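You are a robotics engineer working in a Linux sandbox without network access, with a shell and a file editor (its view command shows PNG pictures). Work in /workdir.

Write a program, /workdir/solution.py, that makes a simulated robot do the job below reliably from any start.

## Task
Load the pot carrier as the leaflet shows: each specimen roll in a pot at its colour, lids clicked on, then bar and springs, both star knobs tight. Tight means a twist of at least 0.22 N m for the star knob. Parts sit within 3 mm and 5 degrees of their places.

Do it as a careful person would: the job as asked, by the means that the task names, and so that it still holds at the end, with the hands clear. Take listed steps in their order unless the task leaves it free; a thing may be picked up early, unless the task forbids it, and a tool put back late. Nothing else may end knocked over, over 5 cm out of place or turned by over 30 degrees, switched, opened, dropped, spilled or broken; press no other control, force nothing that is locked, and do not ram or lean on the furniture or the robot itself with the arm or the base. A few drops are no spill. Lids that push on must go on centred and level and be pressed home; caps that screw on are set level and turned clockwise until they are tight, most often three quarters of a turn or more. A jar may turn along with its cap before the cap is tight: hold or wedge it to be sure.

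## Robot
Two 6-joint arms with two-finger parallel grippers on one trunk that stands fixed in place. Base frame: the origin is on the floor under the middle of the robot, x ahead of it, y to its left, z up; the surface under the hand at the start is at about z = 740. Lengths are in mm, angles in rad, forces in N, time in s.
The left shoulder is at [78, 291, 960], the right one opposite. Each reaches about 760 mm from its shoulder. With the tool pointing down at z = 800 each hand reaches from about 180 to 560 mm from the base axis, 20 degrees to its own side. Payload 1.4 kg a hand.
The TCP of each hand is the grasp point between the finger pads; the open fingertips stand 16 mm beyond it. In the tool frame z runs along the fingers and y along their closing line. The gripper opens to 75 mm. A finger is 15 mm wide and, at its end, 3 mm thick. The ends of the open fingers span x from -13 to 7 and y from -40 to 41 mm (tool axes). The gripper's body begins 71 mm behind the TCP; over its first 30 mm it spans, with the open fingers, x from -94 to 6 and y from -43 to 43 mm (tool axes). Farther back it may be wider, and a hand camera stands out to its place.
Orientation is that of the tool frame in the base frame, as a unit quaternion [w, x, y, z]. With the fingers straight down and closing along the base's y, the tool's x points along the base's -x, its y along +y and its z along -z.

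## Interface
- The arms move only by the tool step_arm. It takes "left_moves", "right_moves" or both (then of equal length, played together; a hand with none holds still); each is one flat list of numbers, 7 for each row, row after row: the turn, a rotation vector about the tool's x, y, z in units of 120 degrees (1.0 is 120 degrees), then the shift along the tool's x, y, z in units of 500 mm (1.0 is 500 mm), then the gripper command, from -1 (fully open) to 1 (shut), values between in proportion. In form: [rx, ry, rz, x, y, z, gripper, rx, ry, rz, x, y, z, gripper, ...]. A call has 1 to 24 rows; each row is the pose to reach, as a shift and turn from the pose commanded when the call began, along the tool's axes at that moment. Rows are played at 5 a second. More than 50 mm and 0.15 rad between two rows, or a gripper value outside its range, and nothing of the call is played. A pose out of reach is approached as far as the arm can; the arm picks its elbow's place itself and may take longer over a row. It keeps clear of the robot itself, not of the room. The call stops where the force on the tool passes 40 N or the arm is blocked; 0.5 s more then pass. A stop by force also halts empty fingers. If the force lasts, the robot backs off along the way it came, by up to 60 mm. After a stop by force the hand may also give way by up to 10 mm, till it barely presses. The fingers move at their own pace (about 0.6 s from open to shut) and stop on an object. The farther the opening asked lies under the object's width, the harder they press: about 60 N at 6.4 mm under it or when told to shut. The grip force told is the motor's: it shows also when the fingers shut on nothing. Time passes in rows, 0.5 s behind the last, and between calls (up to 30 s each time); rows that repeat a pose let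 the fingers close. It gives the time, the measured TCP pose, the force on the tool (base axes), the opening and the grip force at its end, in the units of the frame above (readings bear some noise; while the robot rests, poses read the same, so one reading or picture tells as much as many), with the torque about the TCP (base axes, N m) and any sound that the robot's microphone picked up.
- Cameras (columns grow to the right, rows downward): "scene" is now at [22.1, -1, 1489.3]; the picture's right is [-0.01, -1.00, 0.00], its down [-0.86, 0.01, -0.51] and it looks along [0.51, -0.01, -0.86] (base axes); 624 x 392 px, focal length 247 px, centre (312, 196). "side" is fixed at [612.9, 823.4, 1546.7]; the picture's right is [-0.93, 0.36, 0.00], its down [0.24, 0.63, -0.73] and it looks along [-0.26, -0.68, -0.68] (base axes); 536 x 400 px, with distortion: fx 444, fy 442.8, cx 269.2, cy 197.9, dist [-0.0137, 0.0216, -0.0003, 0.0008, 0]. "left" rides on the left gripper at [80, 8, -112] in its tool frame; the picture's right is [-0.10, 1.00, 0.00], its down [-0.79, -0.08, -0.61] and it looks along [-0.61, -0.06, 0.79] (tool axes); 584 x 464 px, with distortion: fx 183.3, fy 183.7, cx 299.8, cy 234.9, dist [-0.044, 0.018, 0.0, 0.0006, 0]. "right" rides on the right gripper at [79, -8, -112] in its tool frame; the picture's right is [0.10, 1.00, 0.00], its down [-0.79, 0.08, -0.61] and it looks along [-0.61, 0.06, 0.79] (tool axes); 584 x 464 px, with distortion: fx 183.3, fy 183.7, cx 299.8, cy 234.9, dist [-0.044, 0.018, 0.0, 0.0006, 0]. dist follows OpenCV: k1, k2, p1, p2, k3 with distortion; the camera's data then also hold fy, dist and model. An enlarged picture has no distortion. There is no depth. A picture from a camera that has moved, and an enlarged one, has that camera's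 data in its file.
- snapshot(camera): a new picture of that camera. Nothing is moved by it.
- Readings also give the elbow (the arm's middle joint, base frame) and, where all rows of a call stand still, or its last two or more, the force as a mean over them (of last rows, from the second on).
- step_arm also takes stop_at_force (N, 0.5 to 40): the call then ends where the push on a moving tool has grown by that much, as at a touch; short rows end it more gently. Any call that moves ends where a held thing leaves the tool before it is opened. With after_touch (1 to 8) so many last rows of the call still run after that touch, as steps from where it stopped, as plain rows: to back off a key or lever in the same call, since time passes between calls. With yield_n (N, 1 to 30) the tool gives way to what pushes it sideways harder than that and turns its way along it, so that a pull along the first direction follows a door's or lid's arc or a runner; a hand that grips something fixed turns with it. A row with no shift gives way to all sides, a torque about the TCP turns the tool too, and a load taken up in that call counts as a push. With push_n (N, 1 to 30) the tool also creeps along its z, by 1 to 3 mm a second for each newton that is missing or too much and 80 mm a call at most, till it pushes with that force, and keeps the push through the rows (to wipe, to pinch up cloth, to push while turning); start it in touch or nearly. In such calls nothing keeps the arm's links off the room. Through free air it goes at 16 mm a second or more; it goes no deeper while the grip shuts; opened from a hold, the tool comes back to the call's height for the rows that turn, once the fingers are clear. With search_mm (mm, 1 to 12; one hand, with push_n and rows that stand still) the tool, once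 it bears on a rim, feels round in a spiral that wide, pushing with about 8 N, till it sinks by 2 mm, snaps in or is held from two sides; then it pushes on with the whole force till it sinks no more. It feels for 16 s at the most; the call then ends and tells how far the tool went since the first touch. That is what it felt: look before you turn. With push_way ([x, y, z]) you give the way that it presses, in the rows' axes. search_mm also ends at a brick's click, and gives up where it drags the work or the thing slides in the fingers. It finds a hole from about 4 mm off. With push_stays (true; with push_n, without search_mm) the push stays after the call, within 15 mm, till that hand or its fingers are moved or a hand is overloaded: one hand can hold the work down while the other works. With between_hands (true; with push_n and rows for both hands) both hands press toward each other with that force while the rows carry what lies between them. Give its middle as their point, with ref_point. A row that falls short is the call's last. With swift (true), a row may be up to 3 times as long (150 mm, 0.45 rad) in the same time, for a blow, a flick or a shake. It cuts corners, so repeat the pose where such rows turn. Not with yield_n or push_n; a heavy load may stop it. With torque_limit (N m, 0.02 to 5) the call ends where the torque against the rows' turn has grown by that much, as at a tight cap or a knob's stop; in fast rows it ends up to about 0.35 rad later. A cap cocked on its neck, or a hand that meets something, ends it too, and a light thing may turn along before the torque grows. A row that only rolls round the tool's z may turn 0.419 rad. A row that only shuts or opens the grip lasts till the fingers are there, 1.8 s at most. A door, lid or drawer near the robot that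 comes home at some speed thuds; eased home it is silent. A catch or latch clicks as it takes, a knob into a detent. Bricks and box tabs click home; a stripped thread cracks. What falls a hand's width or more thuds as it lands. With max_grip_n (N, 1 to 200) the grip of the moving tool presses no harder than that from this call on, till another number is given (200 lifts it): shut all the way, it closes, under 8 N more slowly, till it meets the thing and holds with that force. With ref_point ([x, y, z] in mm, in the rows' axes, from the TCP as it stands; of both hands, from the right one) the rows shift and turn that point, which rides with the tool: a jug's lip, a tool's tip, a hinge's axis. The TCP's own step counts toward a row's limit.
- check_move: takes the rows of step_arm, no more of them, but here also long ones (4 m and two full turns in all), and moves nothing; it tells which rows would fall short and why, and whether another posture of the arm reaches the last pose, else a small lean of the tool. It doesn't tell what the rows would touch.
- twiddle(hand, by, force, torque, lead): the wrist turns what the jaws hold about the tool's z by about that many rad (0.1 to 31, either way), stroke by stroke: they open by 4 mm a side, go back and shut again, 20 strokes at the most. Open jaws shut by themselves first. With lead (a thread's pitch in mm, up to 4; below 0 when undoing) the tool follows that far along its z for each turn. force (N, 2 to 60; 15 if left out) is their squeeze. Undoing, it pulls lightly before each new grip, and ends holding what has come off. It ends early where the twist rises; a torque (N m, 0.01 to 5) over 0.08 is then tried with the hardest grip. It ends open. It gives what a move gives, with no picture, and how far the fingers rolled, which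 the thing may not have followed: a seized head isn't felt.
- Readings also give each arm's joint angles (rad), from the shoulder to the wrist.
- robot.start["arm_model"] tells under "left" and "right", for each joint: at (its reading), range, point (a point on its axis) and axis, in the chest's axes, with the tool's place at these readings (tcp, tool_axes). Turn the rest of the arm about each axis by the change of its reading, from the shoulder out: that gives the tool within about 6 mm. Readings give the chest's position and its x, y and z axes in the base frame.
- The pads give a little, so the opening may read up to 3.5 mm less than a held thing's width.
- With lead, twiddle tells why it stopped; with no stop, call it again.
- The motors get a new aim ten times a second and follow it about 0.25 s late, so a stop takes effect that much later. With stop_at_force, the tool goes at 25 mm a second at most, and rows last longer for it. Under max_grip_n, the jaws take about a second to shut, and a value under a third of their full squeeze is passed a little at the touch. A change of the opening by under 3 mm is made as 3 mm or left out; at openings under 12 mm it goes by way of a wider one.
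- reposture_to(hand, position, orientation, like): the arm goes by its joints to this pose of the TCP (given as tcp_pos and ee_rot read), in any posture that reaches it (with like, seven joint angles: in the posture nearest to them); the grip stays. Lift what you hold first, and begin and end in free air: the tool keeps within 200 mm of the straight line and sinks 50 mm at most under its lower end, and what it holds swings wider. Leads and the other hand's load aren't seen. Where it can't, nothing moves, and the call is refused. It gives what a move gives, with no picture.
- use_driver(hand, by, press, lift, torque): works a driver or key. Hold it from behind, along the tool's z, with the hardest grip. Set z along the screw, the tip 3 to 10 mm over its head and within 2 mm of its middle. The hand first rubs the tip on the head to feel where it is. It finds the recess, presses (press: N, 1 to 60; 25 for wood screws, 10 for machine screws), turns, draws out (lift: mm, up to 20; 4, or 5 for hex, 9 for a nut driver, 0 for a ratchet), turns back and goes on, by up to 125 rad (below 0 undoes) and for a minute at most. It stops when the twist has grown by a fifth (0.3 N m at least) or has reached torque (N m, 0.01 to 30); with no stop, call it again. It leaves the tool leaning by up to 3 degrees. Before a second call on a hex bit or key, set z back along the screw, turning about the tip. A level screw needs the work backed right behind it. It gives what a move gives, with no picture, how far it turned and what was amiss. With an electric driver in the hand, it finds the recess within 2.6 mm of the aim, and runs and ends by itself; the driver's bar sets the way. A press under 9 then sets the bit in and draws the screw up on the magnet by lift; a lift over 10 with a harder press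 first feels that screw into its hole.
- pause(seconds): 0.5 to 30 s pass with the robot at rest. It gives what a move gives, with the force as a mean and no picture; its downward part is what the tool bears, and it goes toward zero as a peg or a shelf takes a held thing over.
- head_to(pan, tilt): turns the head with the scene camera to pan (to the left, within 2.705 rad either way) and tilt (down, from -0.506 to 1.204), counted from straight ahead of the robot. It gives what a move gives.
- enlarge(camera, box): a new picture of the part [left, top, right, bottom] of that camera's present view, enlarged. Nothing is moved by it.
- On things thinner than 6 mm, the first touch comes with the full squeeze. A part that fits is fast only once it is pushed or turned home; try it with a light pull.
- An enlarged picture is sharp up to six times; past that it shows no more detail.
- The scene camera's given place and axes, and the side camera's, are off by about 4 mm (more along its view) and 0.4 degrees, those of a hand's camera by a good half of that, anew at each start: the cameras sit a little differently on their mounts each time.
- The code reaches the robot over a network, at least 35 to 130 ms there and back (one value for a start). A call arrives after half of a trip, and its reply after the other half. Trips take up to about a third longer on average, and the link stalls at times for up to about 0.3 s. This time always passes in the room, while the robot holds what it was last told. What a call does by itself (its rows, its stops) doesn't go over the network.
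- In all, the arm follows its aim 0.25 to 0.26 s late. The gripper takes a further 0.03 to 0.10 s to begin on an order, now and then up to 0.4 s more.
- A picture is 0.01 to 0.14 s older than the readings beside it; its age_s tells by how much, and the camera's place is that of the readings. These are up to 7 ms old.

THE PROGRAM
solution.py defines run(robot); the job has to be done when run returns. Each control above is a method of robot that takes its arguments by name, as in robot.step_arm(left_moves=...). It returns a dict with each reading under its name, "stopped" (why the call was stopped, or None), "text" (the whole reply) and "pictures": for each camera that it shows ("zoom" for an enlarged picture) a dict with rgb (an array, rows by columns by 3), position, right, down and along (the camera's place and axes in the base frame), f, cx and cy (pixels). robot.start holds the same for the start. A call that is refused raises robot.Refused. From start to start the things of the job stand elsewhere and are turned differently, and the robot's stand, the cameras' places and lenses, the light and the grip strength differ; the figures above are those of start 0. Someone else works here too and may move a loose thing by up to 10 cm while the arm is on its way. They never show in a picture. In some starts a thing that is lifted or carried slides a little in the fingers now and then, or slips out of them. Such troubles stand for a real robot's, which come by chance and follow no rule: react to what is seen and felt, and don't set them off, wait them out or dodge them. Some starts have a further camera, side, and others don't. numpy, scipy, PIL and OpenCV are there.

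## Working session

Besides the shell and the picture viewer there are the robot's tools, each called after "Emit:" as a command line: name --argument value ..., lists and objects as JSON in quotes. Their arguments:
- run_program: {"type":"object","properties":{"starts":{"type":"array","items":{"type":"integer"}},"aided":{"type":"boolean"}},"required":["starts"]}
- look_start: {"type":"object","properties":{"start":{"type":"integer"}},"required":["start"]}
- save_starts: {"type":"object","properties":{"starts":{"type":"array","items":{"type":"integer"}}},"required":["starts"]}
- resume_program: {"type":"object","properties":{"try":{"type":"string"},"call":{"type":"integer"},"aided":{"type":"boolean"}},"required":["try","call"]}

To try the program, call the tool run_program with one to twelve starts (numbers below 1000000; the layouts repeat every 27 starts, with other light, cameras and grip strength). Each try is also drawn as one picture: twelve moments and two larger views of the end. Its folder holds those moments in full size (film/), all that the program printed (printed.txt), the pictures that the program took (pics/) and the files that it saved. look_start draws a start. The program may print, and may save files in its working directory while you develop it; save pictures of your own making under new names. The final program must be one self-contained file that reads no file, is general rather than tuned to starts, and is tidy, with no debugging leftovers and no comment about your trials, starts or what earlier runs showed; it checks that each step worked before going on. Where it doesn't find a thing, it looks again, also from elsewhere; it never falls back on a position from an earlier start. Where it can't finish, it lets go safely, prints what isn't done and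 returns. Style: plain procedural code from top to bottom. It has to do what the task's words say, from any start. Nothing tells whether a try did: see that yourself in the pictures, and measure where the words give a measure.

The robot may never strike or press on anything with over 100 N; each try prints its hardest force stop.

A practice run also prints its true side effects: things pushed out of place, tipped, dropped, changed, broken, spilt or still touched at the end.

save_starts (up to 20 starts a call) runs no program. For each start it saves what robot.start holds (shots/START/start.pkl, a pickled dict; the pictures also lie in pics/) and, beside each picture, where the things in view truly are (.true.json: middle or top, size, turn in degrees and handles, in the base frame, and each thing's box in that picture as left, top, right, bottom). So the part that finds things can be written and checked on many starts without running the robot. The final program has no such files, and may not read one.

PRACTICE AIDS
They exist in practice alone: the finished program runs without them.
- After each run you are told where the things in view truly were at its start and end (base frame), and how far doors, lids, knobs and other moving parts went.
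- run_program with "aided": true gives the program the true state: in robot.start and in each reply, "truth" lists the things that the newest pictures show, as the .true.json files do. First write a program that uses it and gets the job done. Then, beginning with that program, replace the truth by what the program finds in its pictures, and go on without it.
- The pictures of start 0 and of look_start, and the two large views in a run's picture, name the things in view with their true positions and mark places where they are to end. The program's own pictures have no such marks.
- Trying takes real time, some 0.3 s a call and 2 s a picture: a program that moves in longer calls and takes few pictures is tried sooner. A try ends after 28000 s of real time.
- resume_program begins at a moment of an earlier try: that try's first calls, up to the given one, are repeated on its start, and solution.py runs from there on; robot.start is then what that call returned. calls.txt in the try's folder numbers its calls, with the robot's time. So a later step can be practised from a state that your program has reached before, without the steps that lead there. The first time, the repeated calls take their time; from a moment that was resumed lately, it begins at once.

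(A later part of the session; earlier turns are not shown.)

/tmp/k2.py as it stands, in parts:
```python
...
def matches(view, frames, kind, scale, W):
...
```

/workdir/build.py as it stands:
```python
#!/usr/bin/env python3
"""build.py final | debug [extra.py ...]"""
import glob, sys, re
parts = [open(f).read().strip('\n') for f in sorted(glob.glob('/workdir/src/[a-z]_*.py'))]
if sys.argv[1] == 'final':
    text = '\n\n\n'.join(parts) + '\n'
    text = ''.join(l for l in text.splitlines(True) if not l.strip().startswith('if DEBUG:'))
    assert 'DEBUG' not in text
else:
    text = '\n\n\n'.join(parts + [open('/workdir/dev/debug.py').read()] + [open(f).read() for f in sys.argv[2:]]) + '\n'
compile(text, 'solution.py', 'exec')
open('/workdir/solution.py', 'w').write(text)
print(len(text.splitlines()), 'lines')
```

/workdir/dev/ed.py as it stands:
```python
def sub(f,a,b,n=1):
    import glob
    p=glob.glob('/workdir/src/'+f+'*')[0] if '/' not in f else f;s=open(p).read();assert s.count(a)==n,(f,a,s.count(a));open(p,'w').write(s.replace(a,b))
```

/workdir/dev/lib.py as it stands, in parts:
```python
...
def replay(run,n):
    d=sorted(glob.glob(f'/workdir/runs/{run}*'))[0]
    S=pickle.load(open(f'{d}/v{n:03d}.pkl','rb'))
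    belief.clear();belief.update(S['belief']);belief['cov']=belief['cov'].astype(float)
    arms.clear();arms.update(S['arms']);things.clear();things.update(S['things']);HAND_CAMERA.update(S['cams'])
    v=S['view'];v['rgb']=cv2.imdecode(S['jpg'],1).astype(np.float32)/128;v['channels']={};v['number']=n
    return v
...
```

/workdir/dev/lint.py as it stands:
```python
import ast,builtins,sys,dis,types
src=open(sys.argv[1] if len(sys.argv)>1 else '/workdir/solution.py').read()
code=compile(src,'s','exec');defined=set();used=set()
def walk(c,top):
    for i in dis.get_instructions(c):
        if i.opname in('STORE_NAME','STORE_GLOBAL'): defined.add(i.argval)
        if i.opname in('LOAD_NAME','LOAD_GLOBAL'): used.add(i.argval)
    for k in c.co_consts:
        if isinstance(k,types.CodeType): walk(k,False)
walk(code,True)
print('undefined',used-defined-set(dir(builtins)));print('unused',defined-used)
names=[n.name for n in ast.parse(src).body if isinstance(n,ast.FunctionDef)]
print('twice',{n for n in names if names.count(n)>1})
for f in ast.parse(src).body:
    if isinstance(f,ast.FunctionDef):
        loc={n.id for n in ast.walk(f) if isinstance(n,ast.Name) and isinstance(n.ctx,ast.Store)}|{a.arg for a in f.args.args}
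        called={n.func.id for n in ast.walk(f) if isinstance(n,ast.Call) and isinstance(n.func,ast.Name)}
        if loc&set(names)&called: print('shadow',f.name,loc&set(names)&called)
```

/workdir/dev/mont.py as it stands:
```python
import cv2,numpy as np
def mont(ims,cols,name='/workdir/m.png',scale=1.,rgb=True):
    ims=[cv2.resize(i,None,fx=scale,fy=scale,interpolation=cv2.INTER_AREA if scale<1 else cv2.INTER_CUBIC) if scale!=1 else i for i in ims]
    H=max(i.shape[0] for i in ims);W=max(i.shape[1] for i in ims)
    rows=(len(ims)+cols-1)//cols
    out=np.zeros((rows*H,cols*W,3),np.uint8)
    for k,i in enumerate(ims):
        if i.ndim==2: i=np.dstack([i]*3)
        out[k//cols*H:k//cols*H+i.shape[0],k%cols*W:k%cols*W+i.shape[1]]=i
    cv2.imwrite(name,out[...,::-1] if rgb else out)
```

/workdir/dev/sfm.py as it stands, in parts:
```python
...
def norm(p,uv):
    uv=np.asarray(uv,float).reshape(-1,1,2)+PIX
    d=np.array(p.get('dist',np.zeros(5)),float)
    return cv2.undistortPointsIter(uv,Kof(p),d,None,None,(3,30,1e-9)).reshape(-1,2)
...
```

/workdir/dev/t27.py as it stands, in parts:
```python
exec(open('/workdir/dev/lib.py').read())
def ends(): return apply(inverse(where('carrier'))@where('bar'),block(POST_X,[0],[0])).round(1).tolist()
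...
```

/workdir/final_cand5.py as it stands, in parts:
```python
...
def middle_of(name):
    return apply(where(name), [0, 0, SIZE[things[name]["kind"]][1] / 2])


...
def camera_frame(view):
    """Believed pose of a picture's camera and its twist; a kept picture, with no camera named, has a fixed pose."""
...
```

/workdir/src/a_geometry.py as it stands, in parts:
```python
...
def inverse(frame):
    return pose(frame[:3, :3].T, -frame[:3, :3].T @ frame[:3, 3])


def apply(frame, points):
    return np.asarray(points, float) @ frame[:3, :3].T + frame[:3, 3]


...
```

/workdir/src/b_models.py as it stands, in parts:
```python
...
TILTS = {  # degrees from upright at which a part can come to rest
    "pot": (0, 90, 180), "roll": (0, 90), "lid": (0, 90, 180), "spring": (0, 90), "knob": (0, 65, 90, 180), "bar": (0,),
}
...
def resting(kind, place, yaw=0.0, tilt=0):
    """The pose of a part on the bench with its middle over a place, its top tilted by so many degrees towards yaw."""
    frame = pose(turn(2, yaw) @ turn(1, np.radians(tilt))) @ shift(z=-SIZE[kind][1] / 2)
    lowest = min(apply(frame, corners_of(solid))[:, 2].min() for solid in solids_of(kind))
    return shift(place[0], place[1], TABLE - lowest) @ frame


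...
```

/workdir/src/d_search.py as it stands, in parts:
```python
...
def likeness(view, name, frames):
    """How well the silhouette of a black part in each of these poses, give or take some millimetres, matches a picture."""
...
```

```bash
cd /workdir && grep -n "def examine_knob" -A60 src/g_survey.py && grep -n "def likeness" -A40 src/d_search.py
```

```text
99:def examine_knob(name):
100-    """See from three sides, low and close by, which way up a knob lies; from afar it is the same dark blob either way."""
101-    hand, scores = nearer_hand(middle_of(name)), 0
102-    lies = [(yaw, tilt) for tilt in TILTS["knob"] for yaw in np.radians(range(0, 360, 10) if tilt % 180 else [0])]
103-    use(hand)
104-    for yaw in bearing(hand, middle_of(name)) + np.array([0.9, 0, -0.9]):
105-        go_aloft(hand, middle_of(name) - turn(2, yaw) @ [95, 0, 0], 110, yaw, 0.5)
106-        unsettle(name, 4)
107-        view = look(hand, [middle_of(name)], 45)[0][-1]
108-        scores = scores + likeness(view, name, [resting("knob", middle_of(name), *lie) for lie in lies])
109-        if DEBUG: log('  view', name, view['number'])
110-    if DEBUG: log('  examined', name, middle_of(name), round(tilt_of(name)), '->', [(t, *max((round(s), round(np.degrees(y))) for s, (y, tt) in zip(scores, lies) if tt == t)) for t in TILTS['knob']])
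111-    put(name, None, resting("knob", middle_of(name), *lies[scores.argmax()]), np.zeros(6))
112-    unsettle(name, 4)
113-    look(hand, [middle_of(name)], 45)
114-
115-
116-def was_inspected(name):
117-    """Whether a hand has looked closely at the place of a part in the latest survey."""
118-    return any(np.linalg.norm(middle_of(name) - place) < 60 for place in inspected)
119-
120-
121-def shows(support):
122-    """Whether a part was found where it is believed to be, or was too much hidden to tell."""
123-    return support[0] < 0.25 or support[1] > 0.38
124-
125-
126-def lose(name):
127-    """Note that a part has got away."""
128-    last_seen[name] = where(name)
129-    del things[name]
130-
131-
132-def lose_moved(views):
133-    """Fit the loose parts to new pictures, and lose those that are not where they were."""
134-    for name in loose():
135-        unsettle(name, 1.5)
136-    supports = [fit_view(view, list(things)) for view in views]
137-    for name in loose():
138-        shares = np.array([support[name] for support in supports])
139-        if shares[:, 0].max() > 0.5 and shares.prod(1).sum() < 0.5 * shares[:, 0].sum():
140-            lose(name)
141-
142-
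143-def watch_bench():
144-    """See from the head that no loose part has been moved; a part that merely shows badly is doubted only once."""
145-    support = look_from_head([where(name)[:3, 3] for name in ["carrier", *loose()]], 70)[1]
146-    moved = [name for name in loose() if support[name][0] > 0.6 and support[name][1] < 0.3 and "doubted" not in things[name]]
147-    for name in moved:
148-        things[name]["doubted"] = True
149-    require(not moved, "something seems to have moved: " + ", ".join(moved))
150-
151-
152-def missing():
153-    return [name for name in PARTS if name not in things]
154-
155-
156-def find_missing(looks, near=True):
157-    """Search all the pictures of these looks for the missing parts, then map what else stands on the bench."""
158-    views = [view for views in looks for view in views]
159-    for name in missing():
174:def likeness(view, name, frames):
175-    """How well the silhouette of a black part in each of these poses, give or take some millimetres, matches a picture."""
176-    camera, dark = inverse(camera_frame(view)[0]), channel(view, "dark")
177-    scale = view["focal"][0] / apply(camera, middle_of(name))[2]
178-    detail = lambda image: image - cv2.GaussianBlur(image, (0, 0), 1.5 * scale)
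179-    votes = np.interp(dark, [0.3, 0.45, 0.65, 0.8], [-2, -0.15, 0.15, 1]) + 2 * detail(np.tanh(detail(dark) / 0.12))
180-    votes, scores = np.pad((votes * (robot_mask(view) == 0)).astype(np.float32), int(7 * scale)), []
181-    for frame in frames:
182-        silhouette = np.zeros_like(dark)
183-        for form in things[name]["shapes"]:
184-            paint(silhouette, view, apply(camera @ frame, form["points"]))
185-        scores.append(cv2.matchTemplate(votes, silhouette, cv2.TM_CCORR).max() / scale**2)
186-    return np.array(scores)
187-
188-
189-def refit(views, name, moves, sigmas):
190-    """Try a part after each of these moves in its own frame; returns whether it fits the pictures better than it did, and is moved."""
191-    parent, nominal = things[name]["parent"], things[name]["nominal"]
192-    before, frame = (belief["mean"].copy(), belief["cov"].copy()), nominal @ small_pose(value(name))
193-    fits = [(try_guess(views, name)[1] / len(views) + 0.06, None)]
194-    for move in moves:
195-        belief["mean"], belief["cov"] = before[0].copy(), before[1].copy()
196-        put(name, parent, frame @ move, sigmas)
197-        evidence, fitted = try_guess(views, name)[1] / len(views), move @ small_pose(value(name))
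198-        doubt = 0.22 * np.tanh(np.linalg.norm([*fitted[:3, 3], *60 * vector_of(fitted[:3, :3])]) / 10)
199-        fits.append((evidence - doubt, fitted))
200-    belief["mean"], belief["cov"], things[name]["nominal"] = *before, nominal
201-    best = max(fits, key=lambda fit: fit[0])[1]
202-    if DEBUG: log('   refit', name, 'stay', round(float(fits[0][0]), 2), 'best', round(float(max(f[0] for f in fits[1:])), 2), best is not None and (best[:3, 3], np.degrees(vector_of(best[:3, :3]))))
203-    if best is not None:
204-        put(name, parent, frame @ best, np.divide(sigmas, 2))
205-    return best is not None
206-
207-
208-def stands_free(name):
209-    """Whether a part is within the arms' range and does not stand inside another."""
210-    kind = things[name]["kind"]
211-    place = where(name)[:3, 3] if kind == "carrier" else middle_of(name)
212-    return (distance_from(nearer_hand(place), place) < 820
213-            and all(solid_distance(solid, apply(inverse(where(other)), place)) > 0.4 * SIZE[kind][0]
214-                    for other in things if other != name for solid in things[other]["solids"]))
```

```bash
cd /workdir && wc -l src/*.py && cat dev/lib.py | head -80
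```

```text
   166 src/a_geometry.py
   136 src/b_models.py
   459 src/c_estimate.py
   243 src/d_search.py
   427 src/e_plan.py
   237 src/f_motion.py
   231 src/g_survey.py
   282 src/h_handle.py
   329 src/i_job.py
  2510 total
import os;os.environ["OPENBLAS_NUM_THREADS"]=os.environ["OMP_NUM_THREADS"]="1"
import glob,pickle,sys,time,os
sys.path.insert(0,'/workdir/dev')
for _f in sorted(glob.glob(os.environ.get('SRC','/workdir/src')+'/[a-z]_*.py')): exec(compile(open(_f).read(),_f,'exec'))
from mont import mont
np.set_printoptions(precision=2,suppress=True,linewidth=170)
def readpose(r,h):
    w,x,y,z=r[h+'_ee_rot'];return pose(Rotation.from_quat([x,y,z,w]).as_matrix(),r[h+'_tcp_pos'])
def set_arms(r):
    for h in SIDE:
        q=solve_joints(h,readpose(r,h));a=arms.setdefault(h,{'load':0.,'q':q+1})
        if np.abs(q-a['q']).max()>.004: set_slot((h,'play'),PLAY);a['dir']=np.sign(q-a['q']);a['q']=q
        a['opening']=r[h+'_gripper_width']
def draw(view,scale=1,mask=False):
    im=np.clip(view['rgb']*150,0,255).astype(np.uint8)
    if mask and 'mask' in view: im[...,2]=np.where(view['mask']>0,im[...,2]//2+100,im[...,2])
    im=cv2.resize(im,None,fx=scale,fy=scale,interpolation=cv2.INTER_CUBIC)
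    for l in view.get('lines',[]):
        for p,g in zip(l['pixels'],l['good']): cv2.circle(im,tuple(int(x) for x in ((p+.5)*scale-.5)*8),8,(0,255,0) if g else (255,0,255),-1,cv2.LINE_AA,3)
    return im
def kind_of(n):
    n=n.split()[-1]
    return n
def add_truth(th,sig=2.):
    for k,t in enumerate(th):
        kind=kind_of(t['name']);col=(t['name'].split()[0],) if kind=='roll' else ()
        s=ON_TABLE*sig
        if kind=='bar': s[5]=.02
        add_thing(f'{kind}{k}',kind,pose(turn(2,np.radians(t['yaw'])),[*t['centre'][:2],TABLE]),s,col)
def hand_cams(A):
    for h in SIDE:
        ls=[l for l in A if l['cam']==h and not l['zoom']]
        HAND_CAMERA[h]=inverse(readpose(ls[0]['read'],h))@make_view(h,ls[0]['pic'])['pose'] if ls else pose(rotation_of([-.533,-.483,1.415]),[79,-8,-112])

def set_pic(l):
    set_arms(l['read'])
    v=make_view(l['cam'],l['pic'])
    if l['cam'] in SIDE: arms[l['cam']]['q']=solve_joints(l['cam'],v['pose']@inverse(HAND_CAMERA[l['cam']]))
    return v
DEBUG=False

def log(*a): print(*a)
ORDER=[('carrier','carrier',()),('bar','bar',())]+[(f'pot{k}','pot',()) for k in range(4)]+[(f'lid{k}','lid',()) for k in range(4)]+[(c,'roll',(c,)) for c in COLOURS]+[(f'spring{k}','spring',()) for k in range(2)]+[(f'knob{k}','knob',()) for k in range(2)]
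VERBOSE=False
def replay(run,n):
    d=sorted(glob.glob(f'/workdir/runs/{run}*'))[0]
    S=pickle.load(open(f'{d}/v{n:03d}.pkl','rb'))
    belief.clear();belief.update(S['belief']);belief['cov']=belief['cov'].astype(float)
    arms.clear();arms.update(S['arms']);things.clear();things.update(S['things']);HAND_CAMERA.update(S['cams'])
    v=S['view'];v['rgb']=cv2.imdecode(S['jpg'],1).astype(np.float32)/128;v['channels']={};v['number']=n
    return v
import zlib
def restore(path):
    S = pickle.load(open(path, 'rb'))
    for d in (belief,arms,things,room,loaded,fastened,failed_holds): d.clear()
    belief.update(S['belief']); arms.update(S['arms']); things.update(S['things']); HAND_CAMERA.update(S['cams']); room.update(pickle.loads(zlib.decompress(S['room']['z']))); loaded.update(S['loaded']); fastened.update(S['fastened'])
    room["posts"] = apply(where("carrier"), block(POST_X, [0], [POST_TOP]))
def bend(h,T): return round(np.degrees(joints_for(h,T)[2]-STRAIGHT))
```

```bash
cd /workdir && cat > dev/t_like.py <<'EOF'
exec(open('/workdir/dev/lib.py').read())
lies = [(yaw, tilt) for tilt in TILTS["knob"] for yaw in np.radians(range(0, 360, 10) if tilt % 180 else [0])]
for run,ns,truth in [('043_start264',(28,30,32),0),('043_start264',(81,83,85),0),('045',(60,62,64),0),('045',(68,70,72),65),('042',(24,26,28),180),('042',(55,57,59),180),('042',(257,259,261),180)]:
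    S=[]
    for n in ns:
        v=replay(run,n)
        cam=v['pose'][:3,3]
        name=min([k for k in things if k.startswith('knob')],key=lambda k:np.linalg.norm(middle_of(k)-cam))
        S.append(likeness(v,name,[resting('knob',middle_of(name),*l) for l in lies]))
    def best(s): return [(t,round(float(max(x for x,l in zip(s,lies) if l[1]==t)))) for t in TILTS['knob']]
    print(run,ns,'truth',truth,name)
    for s in S: print('   ',best(s))
    print('  sum',best(sum(S)),' weighted',best(sum(s*max(s.max(),0) for s in S)/sum(max(s.max(),0) for s in S)*3))
EOF
python3 dev/t_like.py; sed -n 1,98p src/g_survey.py
```

```text
043_start264 (28, 30, 32) truth 0 knob 2
    [(0, 660), (65, 676), (90, 655), (180, 535)]
    [(0, 550), (65, 571), (90, 564), (180, 419)]
    [(0, 115), (65, 96), (90, 148), (180, 2)]
  sum [(0, 1325), (65, 1173), (90, 1253), (180, 955)]  weighted [(0, 1672), (65, 1536), (90, 1558), (180, 1293)]
043_start264 (81, 83, 85) truth 0 knob 2
    [(0, 632), (65, 632), (90, 615), (180, 487)]
    [(0, 616), (65, 614), (90, 608), (180, 492)]
    [(0, 628), (65, 628), (90, 626), (180, 501)]
  sum [(0, 1876), (65, 1565), (90, 1711), (180, 1480)]  weighted [(0, 1876), (65, 1565), (90, 1713), (180, 1480)]
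# ----------------------------------------------------------------------------
# Getting to know the bench and the arms
# ----------------------------------------------------------------------------

PARK = np.array([2.1, 0.0, 0.15, -0.25, 0.0, 0.0])
PARTS = {"bar": ("bar", ()), **{f"{colour} roll": ("roll", (colour,)) for colour in COLOURS},
         **{f"{kind} {number + 1}": (kind, ()) for kind, count in (("lid", 4), ("pot", 4), ("spring", 2), ("knob", 2))
            for number in range(count)}}

last_seen = {}  # the last poses of the parts that have got away
inspected = []  # the places that a hand has looked at closely in the latest survey


def park(hand):
    """Swing an arm out of the way, and out of the head's view."""
    goal, q = PARK * [SIDE[hand], 1, 1, 1, 1, 1], joints_now(hand)
    if np.abs(goal - q).max() < 0.15:
        return
    if room:
        travel(hand, goal)
    else:
        raised = lifted(hand, where(hand), max(1010 - where(hand)[2, 3], 0))
        glide(hand, [q if raised is None else raised, np.r_[q[0], goal[1:]], goal])


def go_aloft(hand, place, height, yaw, lean):
    """Bring a hand over a place, or as near to it as it can be at ease."""
    maps, points = relief(), hand_points(hand, WIDEST)
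    place = shoulder(hand) + turn(2, bearing(hand, place)) @ [max(distance_from(hand, place), 260), 0, 0]
    options = [lifted(hand, hand_pose([*place[:2], TABLE + height], yaw, lean), rise, back) for back in (0, 60, 120) for rise in (0, 50, 100)]
    options = [q for q in options if q is not None]
    arms[hand]["asked"] = WIDEST
    travel(hand, min(options, key=lambda q: crowding(maps, [tool_pose(hand, q)], points)[0], default=None))


def look_at_fingertips(hand):
    """Learn how a hand's camera sits from a picture of the open fingertips."""
    add_thing("fingertips", "fingertips", np.eye(4))
    put("fingertips", hand, np.eye(4), [0.1, 0.1, 0.1, 0, 0, 0])
    view = picture(hand, box_around(picture(hand), apply(where(hand), block((-15, 5), (-42, 42), (0, 20))), 10))
    view["mask"] = np.zeros(view["size"][::-1], np.uint8)
    fit_view(view, ["fingertips"])
    if DEBUG: show(view)
    del things["fingertips"]


def calibrate(hand):
    """Learn an arm's errors and its camera's mount from pictures of the bench and of its own fingertips."""
    middle = where("carrier")[:3, 3]
    for swing, share, height, yaw, lean in ((0.3, 0.6, 270, -0.7, 0.15), (0, 0.75, 210, 0, 0.35), (-0.1, 0.8, 200, 0.7, 0.3)):
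        direction = bearing(hand, middle) + swing * SIDE[hand]
        place = shoulder(hand) + turn(2, direction) @ [min(share * distance_from(hand, middle), 440), 0, 0]
        go_aloft(hand, place, height, direction + yaw * SIDE[hand], lean)
        look(hand, [apply(where("carrier"), [x, -40, 20]) for x in POST_X], 30)
        look_at_fingertips(hand)
    if DEBUG: log('  calibrated', hand, np.degrees(value((hand, 'offset'))), value((hand, 'mount')), value((hand, 'base'))[:3])
    arms[hand]["calibrated"] = True


def use(hand):
    """Make way for a hand, and calibrate it the first time."""
    park("right" if hand == "left" else "left")
    if "calibrated" not in arms[hand]:
        calibrate(hand)


def scene_views(pan):
    """The head's picture of the bench, and six enlarged parts of it."""
    turn_head(pan)
    whole = picture("scene")
    return [whole] + [picture("scene", np.tile(whole["size"], 2) * [left, top, left + 0.32, top + 0.32])
                      for left in (0.065, 0.34, 0.615) for top in (0.18, 0.435)]


def hand_views(place, swing):
    """A hand's picture of a place on the bench and an enlarged one, kept with the pose that its camera had."""
    hand = nearer_hand(place)
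    yaw = bearing(hand, place) + swing
    use(hand)
    go_aloft(hand, place - turn(2, yaw) @ [70, 0, 0], 180, yaw, 0.25)
    views = [picture(hand)]
    box = box_around(views[0], [[*place[:2], TABLE + 30]], 130)
    views += [] if box is None else [picture(hand, box)]
    for view in views:
        fit_view(view, list(things))
        if DEBUG: show(view)
    for view in views:
        view.update(mask=robot_mask(view), pose=camera_frame(view)[0], camera=None)
    return views


def inspect(looks, place):
    """Add a hand's pictures of a place from two sides to these looks."""
    inspected.append(place)
    if DEBUG: log('  inspect', place)
    looks += [hand_views(place, swing) for swing in (0.8, -0.8)]

Traceback (most recent call last):
  File "/workdir/dev/t_like.py", line 9, in <module>
    S.append(likeness(v,name,[resting('knob',middle_of(name),*l) for l in lies]))
             ~~~~~~~~^^^^^^^^^^^^^^^^^^^^^^^^^^^^^^^^^^^^^^^^^^^^^^^^^^^^^^^^^^^
  File "/workdir/src/d_search.py", line 179, in likeness
    votes = np.interp(dark, [0.3, 0.45, 0.65, 0.8], [-2, -0.15, 0.15, 1]) + 2 * detail(np.tanh(detail(dark) / 0.12))
                                                                                               ~~~~~~^^^^^^
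  File "/workdir/src/d_search.py", line 178, in <lambda>
    detail = lambda image: image - cv2.GaussianBlur(image, (0, 0), 1.5 * scale)
                                   ~~~~~~~~~~~~~~~~^^^^^^^^^^^^^^^^^^^^^^^^^^^^
cv2.error: OpenCV(4.12.0) /io/opencv/modules/imgproc/src/smooth.dispatch.cpp:293: error: (-215:Assertion failed) ksize.width > 0 && ksize.width % 2 == 1 && ksize.height > 0 && ksize.height % 2 == 1 in function 'createGaussianKernels'
```

```bash
cd /workdir && python3 - <<'EOF'
exec(open('dev/ed.py').read())
sub('d_search','''scale = view["focal"][0] / apply(camera, middle_of(name))[2]''','''scale = view["focal"][0] / np.linalg.norm(apply(camera, middle_of(name)))''')
s=open('dev/t_like.py').read()
s=s.replace("key=lambda k:np.linalg.norm(middle_of(k)-cam))","key=lambda k:-(lambda p:p[2]/np.linalg.norm(p))(apply(inverse(camera_frame(v)[0]),middle_of(k))))")
s=s.replace("for s in S: print('   ',best(s))","")
open('dev/t_like.py','w').write(s)
EOF
python3 dev/t_like.py; ls runs | tail -8
```

```text
043_start264 (28, 30, 32) truth 0 knob 1
  sum [(0, 1263), (65, 1172), (90, 1189), (180, 999)]  weighted [(0, 1909), (65, 1776), (90, 1789), (180, 1514)]
043_start264 (81, 83, 85) truth 0 knob 2
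  sum [(0, 1959), (65, 1637), (90, 1789), (180, 1551)]  weighted [(0, 1959), (65, 1637), (90, 1790), (180, 1551)]
045 (60, 62, 64) truth 0 knob 1
  sum [(0, 1355), (65, 1177), (90, 1274), (180, 951)]  weighted [(0, 1754), (65, 1582), (90, 1626), (180, 1336)]
045 (68, 70, 72) truth 65 knob 2
  sum [(0, 1553), (65, 1902), (90, 1700), (180, 1620)]  weighted [(0, 1583), (65, 1917), (90, 1719), (180, 1620)]
042 (24, 26, 28) truth 180 knob 2
  sum [(0, 1860), (65, 2115), (90, 2083), (180, 2410)]  weighted [(0, 1858), (65, 2126), (90, 2087), (180, 2423)]
042 (55, 57, 59) truth 180 knob 1
  sum [(0, 1493), (65, 1918), (90, 1751), (180, 2395)]  weighted [(0, 1500), (65, 1920), (90, 1760), (180, 2399)]
042 (257, 259, 261) truth 180 knob 2
  sum [(0, 608), (65, 640), (90, 650), (180, 705)]  weighted [(0, 1824), (65, 1920), (90, 1949), (180, 2114)]
041_start276
041_start277
041_start278
041_start279
042_start264
043_start264
044_start264
045_start264
```

```bash
cd /workdir && cat src/i_job.py
```

```text
# ----------------------------------------------------------------------------
# The job, step by step as on the leaflet; x tells the place along the carrier
# ----------------------------------------------------------------------------

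ROLL_RELEASE = 39.0  # height of a roll over the pot's foot when the fingers are near the rim
THREADED = 134.0  # height of the bar over the bench when it has just caught the posts
BAR_PLAY = [0.6, 0.6, 2, 0.01, 0.012, 0.003]  # how it may lie on them
MOST_TURNS = 12
TRIES_PER_STEP = 8

loaded = {}  # the part at each (kind, x)
fastened = set()  # the places of lids that have clicked, of the bar once it is down, and of knobs that are tight


def effort(name):
    """Price of taking a part where it lies."""
    return cheapest(ways_to_take(name, relief(name, with_pots=things[name]["kind"] == "lid"), OUTWARD))


def easiest(names):
    """Of several like parts, the one that is easiest to take; one that has fallen over comes last."""
    return min(names, key=lambda name: effort(name) + len(failed_holds.get(name, [])) + 50 * (tilt_of(name) > 18))


def make_room(name):
    """Move aside the nearest neighbour of a part that the fingers cannot get at."""
    distances = {other: np.linalg.norm(middle_of(other) - middle_of(name)) for other in loose() if other not in (name, "bar")}
    for other in sorted((other for other in distances if distances[other] < NEIGHBOURING), key=distances.get):
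        price, hand, grip, stop = plan_aside(other, middle_of(name))
        if DEBUG: log('make room', name, other, round(price, 2), stop is not None and stop[:3, 3])
        if np.isfinite(price):
            pick(hand, other, lambda: grip_pose(things[other]["kind"], where(other), *grip))
            set_down(hand, other, stop)
            failed_holds[other].pop()
            return
    raise RuntimeError(f"the {name} is out of reach")


def fetch(names, goal, rise):
    """Take one of these round parts in a way that suits its goal, moving it first if need be; returns hand and part."""
    name = easiest(names)
    kind = things[name]["kind"]
    for _ in range(8):
        price, hand, grip, stop = plan_carry(name, goal, rise)
        if DEBUG: log('fetch', name, middle_of(name), round(tilt_of(name)), round(price, 2), hand, grip and np.degrees([wrap(grip[0] - bearing(hand, where(name)[:3, 3])), grip[1]]).round(), stop is not None and (stop[:3, 3], stop[:3, 2]))
        limit = effort(name) - 8 * (tilt_of(name) > 90) if np.isfinite(price) else np.inf
        dragging = kind == "lid" and limit > 2.5 and lies_flat(name) and plan_drag(name, limit + 0.5)
        if dragging:
            drag(name, *dragging)
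        elif not np.isfinite(price):
            make_room(name)
        else:
            pick(hand, name, lambda: grip_pose(kind, where(name), *grip))
            if stop is None:
                return hand, name
            set_down(hand, name, stop)
            failed_holds[name].pop()
    raise RuntimeError(f"the {name} cannot be brought to its place")


def seat(parent, point, yaw):
    """An upright pose at a point of another part."""
    return pose(turn(2, yaw), apply(where(parent), point))


def confirm(hand, name, place):
    """Count a part as loaded once a camera shows it in its place; one that sits askew there is loose again."""
    found = shows(look_at(hand, name)[1])
    if not found:
        park(hand)
        found = shows(look_from_head_at(name))
    if DEBUG: log('placed', name, found, value(name)[:3], np.degrees(value(name)[3:]), link['reply']['time_s'])
    if not found:
        put(name, None, shift(z=6) @ where(name), [4, 4, 8, 0.1, 0.1, 0.03])
    require(found, f"the {name} is not in its place")
    loaded[place] = name


def put_in(names, parent, point, rim, push=1.5):
    """Fetch a round part and lower it past a rim to a point of another; returns the hand, the part and its yaw."""
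    hand, name = fetch(names, apply(where(parent), point), rim + 4)
    yaws, prices = yaw_prices(hand, name, apply(where(parent), point), rim + 4)
    insert(hand, name, lambda: seat(parent, point, yaws[prices.argmin()]), rim, push)
    return hand, name, yaws[prices.argmin()]


def draw_out_lids():
    """Draw nearer the far lids to which the arm has to reach across the rings, before pots stand in those."""
    rings = apply(where("carrier"), block(RING_X, [0], [0]))
    for name in loose("lid"):
        place = middle_of(name)
        way = np.linspace(shoulder(nearer_hand(place)), place, 50)
        if np.linalg.norm((way[:, None] - rings)[..., :2], axis=-1).min() < 55 and len(failed_holds.get(name, [])) < 3:
            dragging = effort(name) > 2.5 and lies_flat(name) and plan_drag(name, effort(name))
            if dragging:
                drag(name, *dragging)


def load_pot(x):
    draw_out_lids()
    point = [x, 0, PLATE_TOP]
    hand, name, yaw = put_in(loose("pot"), "carrier", point, RING_TOP - PLATE_TOP)
    let_go(hand, name, "carrier", seat("carrier", point, yaw), ON_TABLE * 0.6)
    confirm(hand, name, ("pot", x))


def load_roll(_):
    """Lower the easiest roll into the pot at its colour until the fingers are at the rim, let it settle, and look into the pot."""
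    colour = easiest(loose("roll")).split()[0]
    x = RING_X[things["carrier"]["colours"].index(colour)]
    pot = loaded["pot", x]
    hand, name, yaw = put_in([colour + " roll"], pot, [0, 0, ROLL_RELEASE], SIZE["pot"][1] - ROLL_RELEASE, push=0)
    let_go(hand, name, pot, seat(pot, [0, 0, ROLL_SEAT], yaw), ON_TABLE * 2)
    things[name]["shapes"] = []
    park(hand)
    view = look_from_head([apply(where(pot), [0, 0, 70])], 110)[0]
    mouth = apply(where(pot), np.vstack([circle(radius, SIZE["pot"][1]) for radius in (3, 7, 11)]))
    strength, seen = colour_at(view, to_pixels(view, apply(inverse(camera_frame(view)[0]), mouth)))
    if DEBUG: log('placed', name, seen, round(float(strength), 2), link['reply']['time_s'])
    if seen != colour or strength < 0.03:
        lose(name)
    require(name in things, f"the {name} is not in its pot")
    loaded["roll", x] = name


def load_lid(x):
    pot, point = loaded["pot", x], [0, 0, LID_SEAT + 2]
    snaps = link["snaps"]
    hand, name, yaw = put_in(loose("lid"), pot, point, SIZE["pot"][1] - point[2])
    clicked = holds(hand, name) and press_home(hand, snaps)
    aside = np.linalg.norm((where(name) - where(pot))[:2, 3])
    require(clicked or aside < 4 or not holds(hand, name), f"the {name} slides off its pot")
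    let_go(hand, name, pot, seat(pot, [0, 0, LID_SEAT], yaw), [0.5, 0.5, 2, 0.02, 0.02, 0])
    things[pot]["shapes"] = things[pot]["shapes"][-1:]
    if clicked:
        loaded["lid", x] = name
        fastened.add(("lid", x))
    else:
        confirm(hand, name, ("lid", x))
    if DEBUG: clicked and log('placed', name, 'clicked', link['reply']['time_s'])


def press_lid(x):
    """Press a lid that lies on its pot with the shut fingertips, in the posture that spares the wrist most."""
    name = loaded["lid", x]
    options = touch_options(relief(name), apply(where(name), [0, 0, SIZE["lid"][1]]))
    require(options, f"the {name} is out of reach")
    _, hand, tool = min(options, key=lambda option: option[0] + 20 * np.abs(levers(option[1], joints_for(*option[1:]))[3:5, 2]).max())
    snaps = link["snaps"]
    touch(hand, name, tool)
    if press_home(hand, snaps):
        fastened.add(("lid", x))
    lift_off(hand)
    require(("lid", x) in fastened, f"the {name} does not click")


def lower_bar(x):
    """Jiggle the threaded bar down past the step under the posts' threads, unless it is held at too great a cant, and let go."""
    hand, flip, _, cant = things["bar"]["plan"]
    if holds(hand, "bar") and cant < 0.09:
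        jiggle(hand, 5, 13)
        slide(hand, carrying(hand, "bar", over_posts(BAR_SEAT + 1, cant / 2, flip)), 3, free=False)
        if DEBUG: log('   bar down', height_over("bar", over_posts(BAR_SEAT, 0, flip)), arms[hand]['opening'], link['reply'][hand + '_wrist_force'])
    let_go(hand, "bar", "carrier", over_posts(BAR_SEAT, 0, 0), BAR_PLAY)
    loaded["bar", x] = "bar"


def load_bar(x):
    plan = plan_bar()
    while plan is None:
        make_room("bar")
        plan = plan_bar()
    hand, flip, lean, cant = things["bar"]["plan"] = plan
    pick(hand, "bar", lambda: bar_grip(flip, lean))
    insert(hand, "bar", lambda: over_posts(THREADED, cant, flip), POST_TOP - THREADED)
    lower_bar(x)


def bar_heights(x):
    """How high the head sees the two ends of the bar over their seats; a bar that is not on its posts is loose again."""
    for hand in SIDE:
        park(hand)
    put("bar", "carrier", shift(z=BAR_SEAT), BAR_PLAY)
    view, support = look_from_head([middle_of("bar")], 190)
    moves = [pose(turn(1, (left - right) / np.ptp(POST_X)), (left + right) / 2 * UP) for left, right in block(*[range(0, 46, 9)] * 2)]
    if support["bar"][1] < 0.85 and refit([view], "bar", moves, BAR_PLAY):
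        support = look_from_head([middle_of("bar")], 190)[1]
    heights = apply(where("bar"), block(POST_X, [0], [0]))[:, 2] - TABLE - BAR_SEAT
    if DEBUG: log('placed bar', np.round(support['bar'], 2), heights, link['reply']['time_s'])
    if support["bar"][1] < 0.6 or heights.max() > POST_TOP - BAR_SEAT - 3:
        put(loaded.pop(("bar", x)), None, where("bar"), [4, 4, 8, 0.1, 0.05, 0.03])
        raise RuntimeError("the bar is not on its posts")
    return heights


def seat_bar(x):
    """See that the bar is down; where it hangs on the posts, take it again, level it and lower it anew."""
    if bar_heights(x).max() > 7:
        hand, flip, lean, cant = things["bar"]["plan"]
        tool_for = lambda: where("bar") @ pose(turn(0, cant) @ turn(2, flip)) @ pinch(GRIP["bar"][0] * UP, 0, lean)
        come_over(hand, "bar", lambda: tool_for() @ shift(z=-BACK_OFF), GRIP["bar"][1])
        settle(hand, tool_for() @ shift(z=-16))
        slide(hand, tool_for(), free=False)
        set_grip(hand, 0, max_grip_n=GRIP["bar"][2])
        require(holds(hand, "bar"), "the fingers missed the bar")
        take_hold(hand, loaded.pop(("bar", x)))
        slide(hand, carrying(hand, "bar", over_posts(THREADED - 1, cant, flip)), 3, free=False)
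        look_at_held(hand, "bar", apply(where("carrier"), THREADED * UP))
        require(height_over("bar", over_posts(THREADED, cant, flip)) < 7 or not holds(hand, "bar"), "the bar is not on both posts")
        lower_bar(x)
        require(bar_heights(x).max() < 7, "the bar does not come down")
    fastened.add(("bar", x))


def load_spring(x):
    point = [x, 0, SPRING_SEAT]
    hand, name, yaw = put_in(loose("spring"), "carrier", point, POST_TOP - SPRING_SEAT)
    let_go(hand, name, "carrier", seat("carrier", point, yaw), [1, 1, 1, 0, 0, 0])
    confirm(hand, name, ("spring", x))


def load_knob(x):
    """Set a knob on its post and start it on the thread."""
    point, rim = [x, 0, THREAD_START], POST_TOP - THREAD_START
    hand, name = fetch(loose("knob"), apply(where("carrier"), point), rim + 4)
    yaws, prices = yaw_prices(hand, name, apply(where("carrier"), point), rim + 4)
    last, first = yaws[easy_run(prices, prices.min() + 1.2)[0]], yaws[easy_run(prices, prices.min() + 0.3)[1]]
    insert(hand, name, lambda: seat("carrier", point, first), rim)
    if holds(hand, name):
        turn_clockwise(hand, lambda yaw: carrying(hand, name, seat("carrier", point, yaw)), first, last)
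    let_go(hand, name, "carrier", seat("carrier", point, 0), [0.4, 0.4, 2, 0, 0, 0])
    confirm(hand, name, ("knob", x))


def tighten_knob(x):
    """Turn a knob down stroke by stroke, until it resists and has come down on its spring."""
    name = loaded["knob", x]
    hand, lean, last, first = plan_strokes(name)
    tool_at = lambda yaw: pinch(where(name)[:3, 3] + GRIP["knob"][0] * UP, yaw, lean)
    come_over(hand, name, lambda: tool_at(first) @ shift(z=-BACK_OFF), GRIP["knob"][1])
    tight = False
    for _ in range(int(MOST_TURNS * 2 * np.pi / max(first - last, 0.5))):
        settle(hand, tool_at(first), 1.0)
        set_grip(hand, 0, max_grip_n=GRIP["knob"][2])
        require(holds(hand, name), f"the fingers missed the {name}")
        tight = turn_clockwise(hand, tool_at, first, last)
        if DEBUG: tight and overtighten(hand, tool_at, last, x)
        open_hand(hand, GRIP["knob"][1])
        if tight:
            break
        follow(hand, [tool_at(yaw) for yaw in np.linspace(last, first, int((first - last) / 0.12) + 2)])
        loosen(name, [0.1, 0.1, 0.6, 0, 0, 0])
        look_at(hand, name)
        if DEBUG: log('   knob height', round(where(name)[2, 3] - TABLE, 2))
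    slide(hand, where(hand) @ shift(z=-BACK_OFF))
    loosen(name, [0.1, 0.1, 0.6, 0, 0, 0])
    look_at(hand, name)
    if DEBUG: log('tightened', name, tight, round(where(name)[2, 3] - TABLE, 2), link['reply']['time_s'])
    require(tight and where(name)[2, 3] - TABLE < KNOB_SEAT + 2.5, f"the {name} does not come down tight")
    fastened.add(("knob", x))


def steps_left():
    """What remains to be done, in order: the function for each step, its place and what it is about."""
    steps = []
    for kind, places, load, fasten in (("pot", RING_X[::-1], load_pot, None), ("roll", RING_X, load_roll, None),
                                       ("lid", RING_X, load_lid, press_lid), ("bar", [0], load_bar, seat_bar),
                                       ("spring", POST_X, load_spring, None), ("knob", POST_X, load_knob, tighten_knob)):
        for number, x in enumerate(places, 1):
            if (kind, x) not in loaded:
                steps.append((load, x, f"{kind} {number} of {len(places)} is not loaded"))
            if fasten and (kind, x) not in fastened:
                steps.append((fasten, x, f"{kind} {number} of {len(places)} is not fastened"))
    return steps


def free_hands():
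    """Put back what a hand still carries, note what it has lost, and let go of anything else, be it only a rim caught by chance."""
    for hand in SIDE:
        for name in [name for name in PARTS if name in things and things[name]["parent"] == hand]:
            if holds(hand, name):
                lift_off(hand)
                set_down(hand, name, plan_return(hand, name))
            else:
                open_hand(hand, arms[hand]["opening"] + 10)
                lose(name)
        if arms[hand]["asked"] == 0 and arms[hand]["opening"] > 0.8:
            open_hand(hand, arms[hand]["opening"] + 14)
            slide(hand, where(hand) @ shift(z=-BACK_OFF))


def report():
    """Look at the carrier a last time, and say what is not done."""
    undone = [step[2] for step in steps_left()]
    if not undone:
        support = look_from_head([apply(where("carrier"), [0, 0, 80])], 200)[1]
        undone = [f"the {name} does not show in its place" for name in loaded.values() if not shows(support[name])]
    if DEBUG: undone = undone[:2]
    print("Not done: " + "; ".join(undone) if undone else "The carrier is loaded.")


def run(robot):
    for memory in (room, failed_holds, last_seen, loaded, fastened):
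        memory.clear()
    connect(robot)
    if DEBUG: resume(robot)
    mishaps, unsure = [], True
    while steps_left() and mishaps.count(steps_left()[0]) < TRIES_PER_STEP:
        step, x, _ = steps_left()[0]
        try:
            if unsure:
                free_hands()
                survey()
                unsure = False
            step(x)
            if DEBUG: checkpoint(step.__name__ + str(int(x)))
            if DEBUG: STOP_AFTER == step.__name__ + str(int(x)) and mishaps.extend([steps_left()[0]] * 99)
        except Exception as trouble:
            print("Mishap:", trouble)
            if DEBUG: log('MISHAP', trouble, link['reply']['time_s'], COUNT, '' if type(trouble) is RuntimeError else 'CRASH ' + traceback.format_exc())
            mishaps.append(steps_left()[0])
            unsure = True
    try:
        free_hands()
        for hand in SIDE:
            park(hand)
    except Exception as trouble:
        print("Could not clear the hands:", trouble)
    report()
```

```bash
cd /workdir && python3 - <<'EOF'
exec(open('dev/ed.py').read())
sub('g_survey','''        scores = scores + likeness(view, name, [resting("knob", middle_of(name), *lie) for lie in lies])
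''','''        matches = likeness(view, name, [resting("knob", middle_of(name), *lie) for lie in lies])
        scores = scores + matches * max(matches.max(), 0)
''')
EOF
./build.py final && python3 dev/lint.py; cp solution.py final_cand6.py; rm -rf src_bak15; cp -r src src_bak15; wc -l solution.py; grep -c DEBUG solution.py; sed -n 160,235p src/g_survey.py
```

```text
2473 lines
undefined set()
unused {'__doc__', 'run'}
twice set()
2473 solution.py
0
    for name in missing():
        search(views, name, *PARTS[name], last_seen.get(name) if near else None)
        if DEBUG: (name in last_seen or name not in things or len(looks) > 1) and log('  found', name, name in things and (middle_of(name), round(tilt_of(name))), last_seen.get(name, np.eye(4))[:3, 3])
    heights = np.full(BENCH.shape[:2], np.nan, np.float32)
    for seen in [*map(map_clutter, looks), room.get("foreign", np.nan)]:
        heights = np.where(np.isnan(heights), seen, heights)
    if not missing():
        heights = room["foreign"] = np.fmin(heights, room.get("foreign", np.nan))
    note_clutter(heights)
    if DEBUG: show_clutter(heights)
    if not missing():
        for name in loose():  # what seems to stand amid foreign things may be a mere likeness
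            if clutter_round(middle_of(name)) > 0.25 and not was_inspected(name):
                place = middle_of(name)
                del things[name]
                inspect(looks, place)
                return find_missing(looks, near)
    return heights


def hidden_first(heights):
    """Places spread over the bench round the carrier; first those round which least has been seen."""
    places = apply(where("carrier"), block((-390, -195, 0, 195, 390), (-130, 90), [0]))
    unseen = cv2.blur(np.isnan(heights).astype(np.float32), (65, 65))
    return places[np.argsort(-sample_at(unseen, (places[:, 1::-1] - BENCH[0, 0, ::-1]) / CELL), kind="stable")]


def find_carrier():
    for pan in link["reply"]["head pan, tilt"][0] + np.array([0, 0.6, -0.6, 1.2, -1.2]):
        if "carrier" not in things:
            search(scene_views(np.clip(pan, -2.7, 2.7)), "carrier", "carrier")
    require("carrier" in things, "the carrier is not to be seen")


def survey():
    """Find every part that is not yet known or has got away: from the head, then from the hands, then to the sides."""
    for hand in SIDE:
        park(hand)
    find_carrier()
    ahead = np.arctan2(*where("carrier")[1::-1, 3])
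    looks = [scene_views(ahead)]
    inspected.clear()
    lose_moved(looks[0])
    heights = find_missing(looks)
    for hand in SIDE:
        if "calibrated" not in arms[hand] and distance_from(hand, where("carrier")[:3, 3]) < 800:
            use(hand)
    for name, last in list(last_seen.items()):
        if name in things and (tilt_of(name) > 18 or np.linalg.norm((where(name) - last)[:2, 3]) < 8):
            lose(name)  # the head alone cannot be sure of it
        if name not in things:
            inspect(looks, apply(last_seen[name], [0, 0, SIZE[PARTS[name][0]][1] / 2]))
            heights = find_missing(looks)
    if missing() and last_seen:
        heights = find_missing(looks, near=False)
    for place in hidden_first(heights):
        if missing():
            looks.append(hand_views(place, 0))
            find_missing(looks)
    for pan in (ahead + 0.6, ahead - 0.6):
        if missing():
            for hand in SIDE:
                park(hand)
            looks.append(scene_views(pan))
            find_missing(looks)
    for views, name in itertools.product(looks, last_seen):
        if name not in things and search(views, name, *PARTS[name], last_seen[name]):  # something hides it from other sides
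            find_missing(looks)
    require(not missing(), "cannot find: " + ", ".join(missing()))
    for name in loose("knob"):
        if (name in last_seen or failed_holds.get(name)) and not is_raised(name):
            examine_knob(name)
    last_seen.clear()
```

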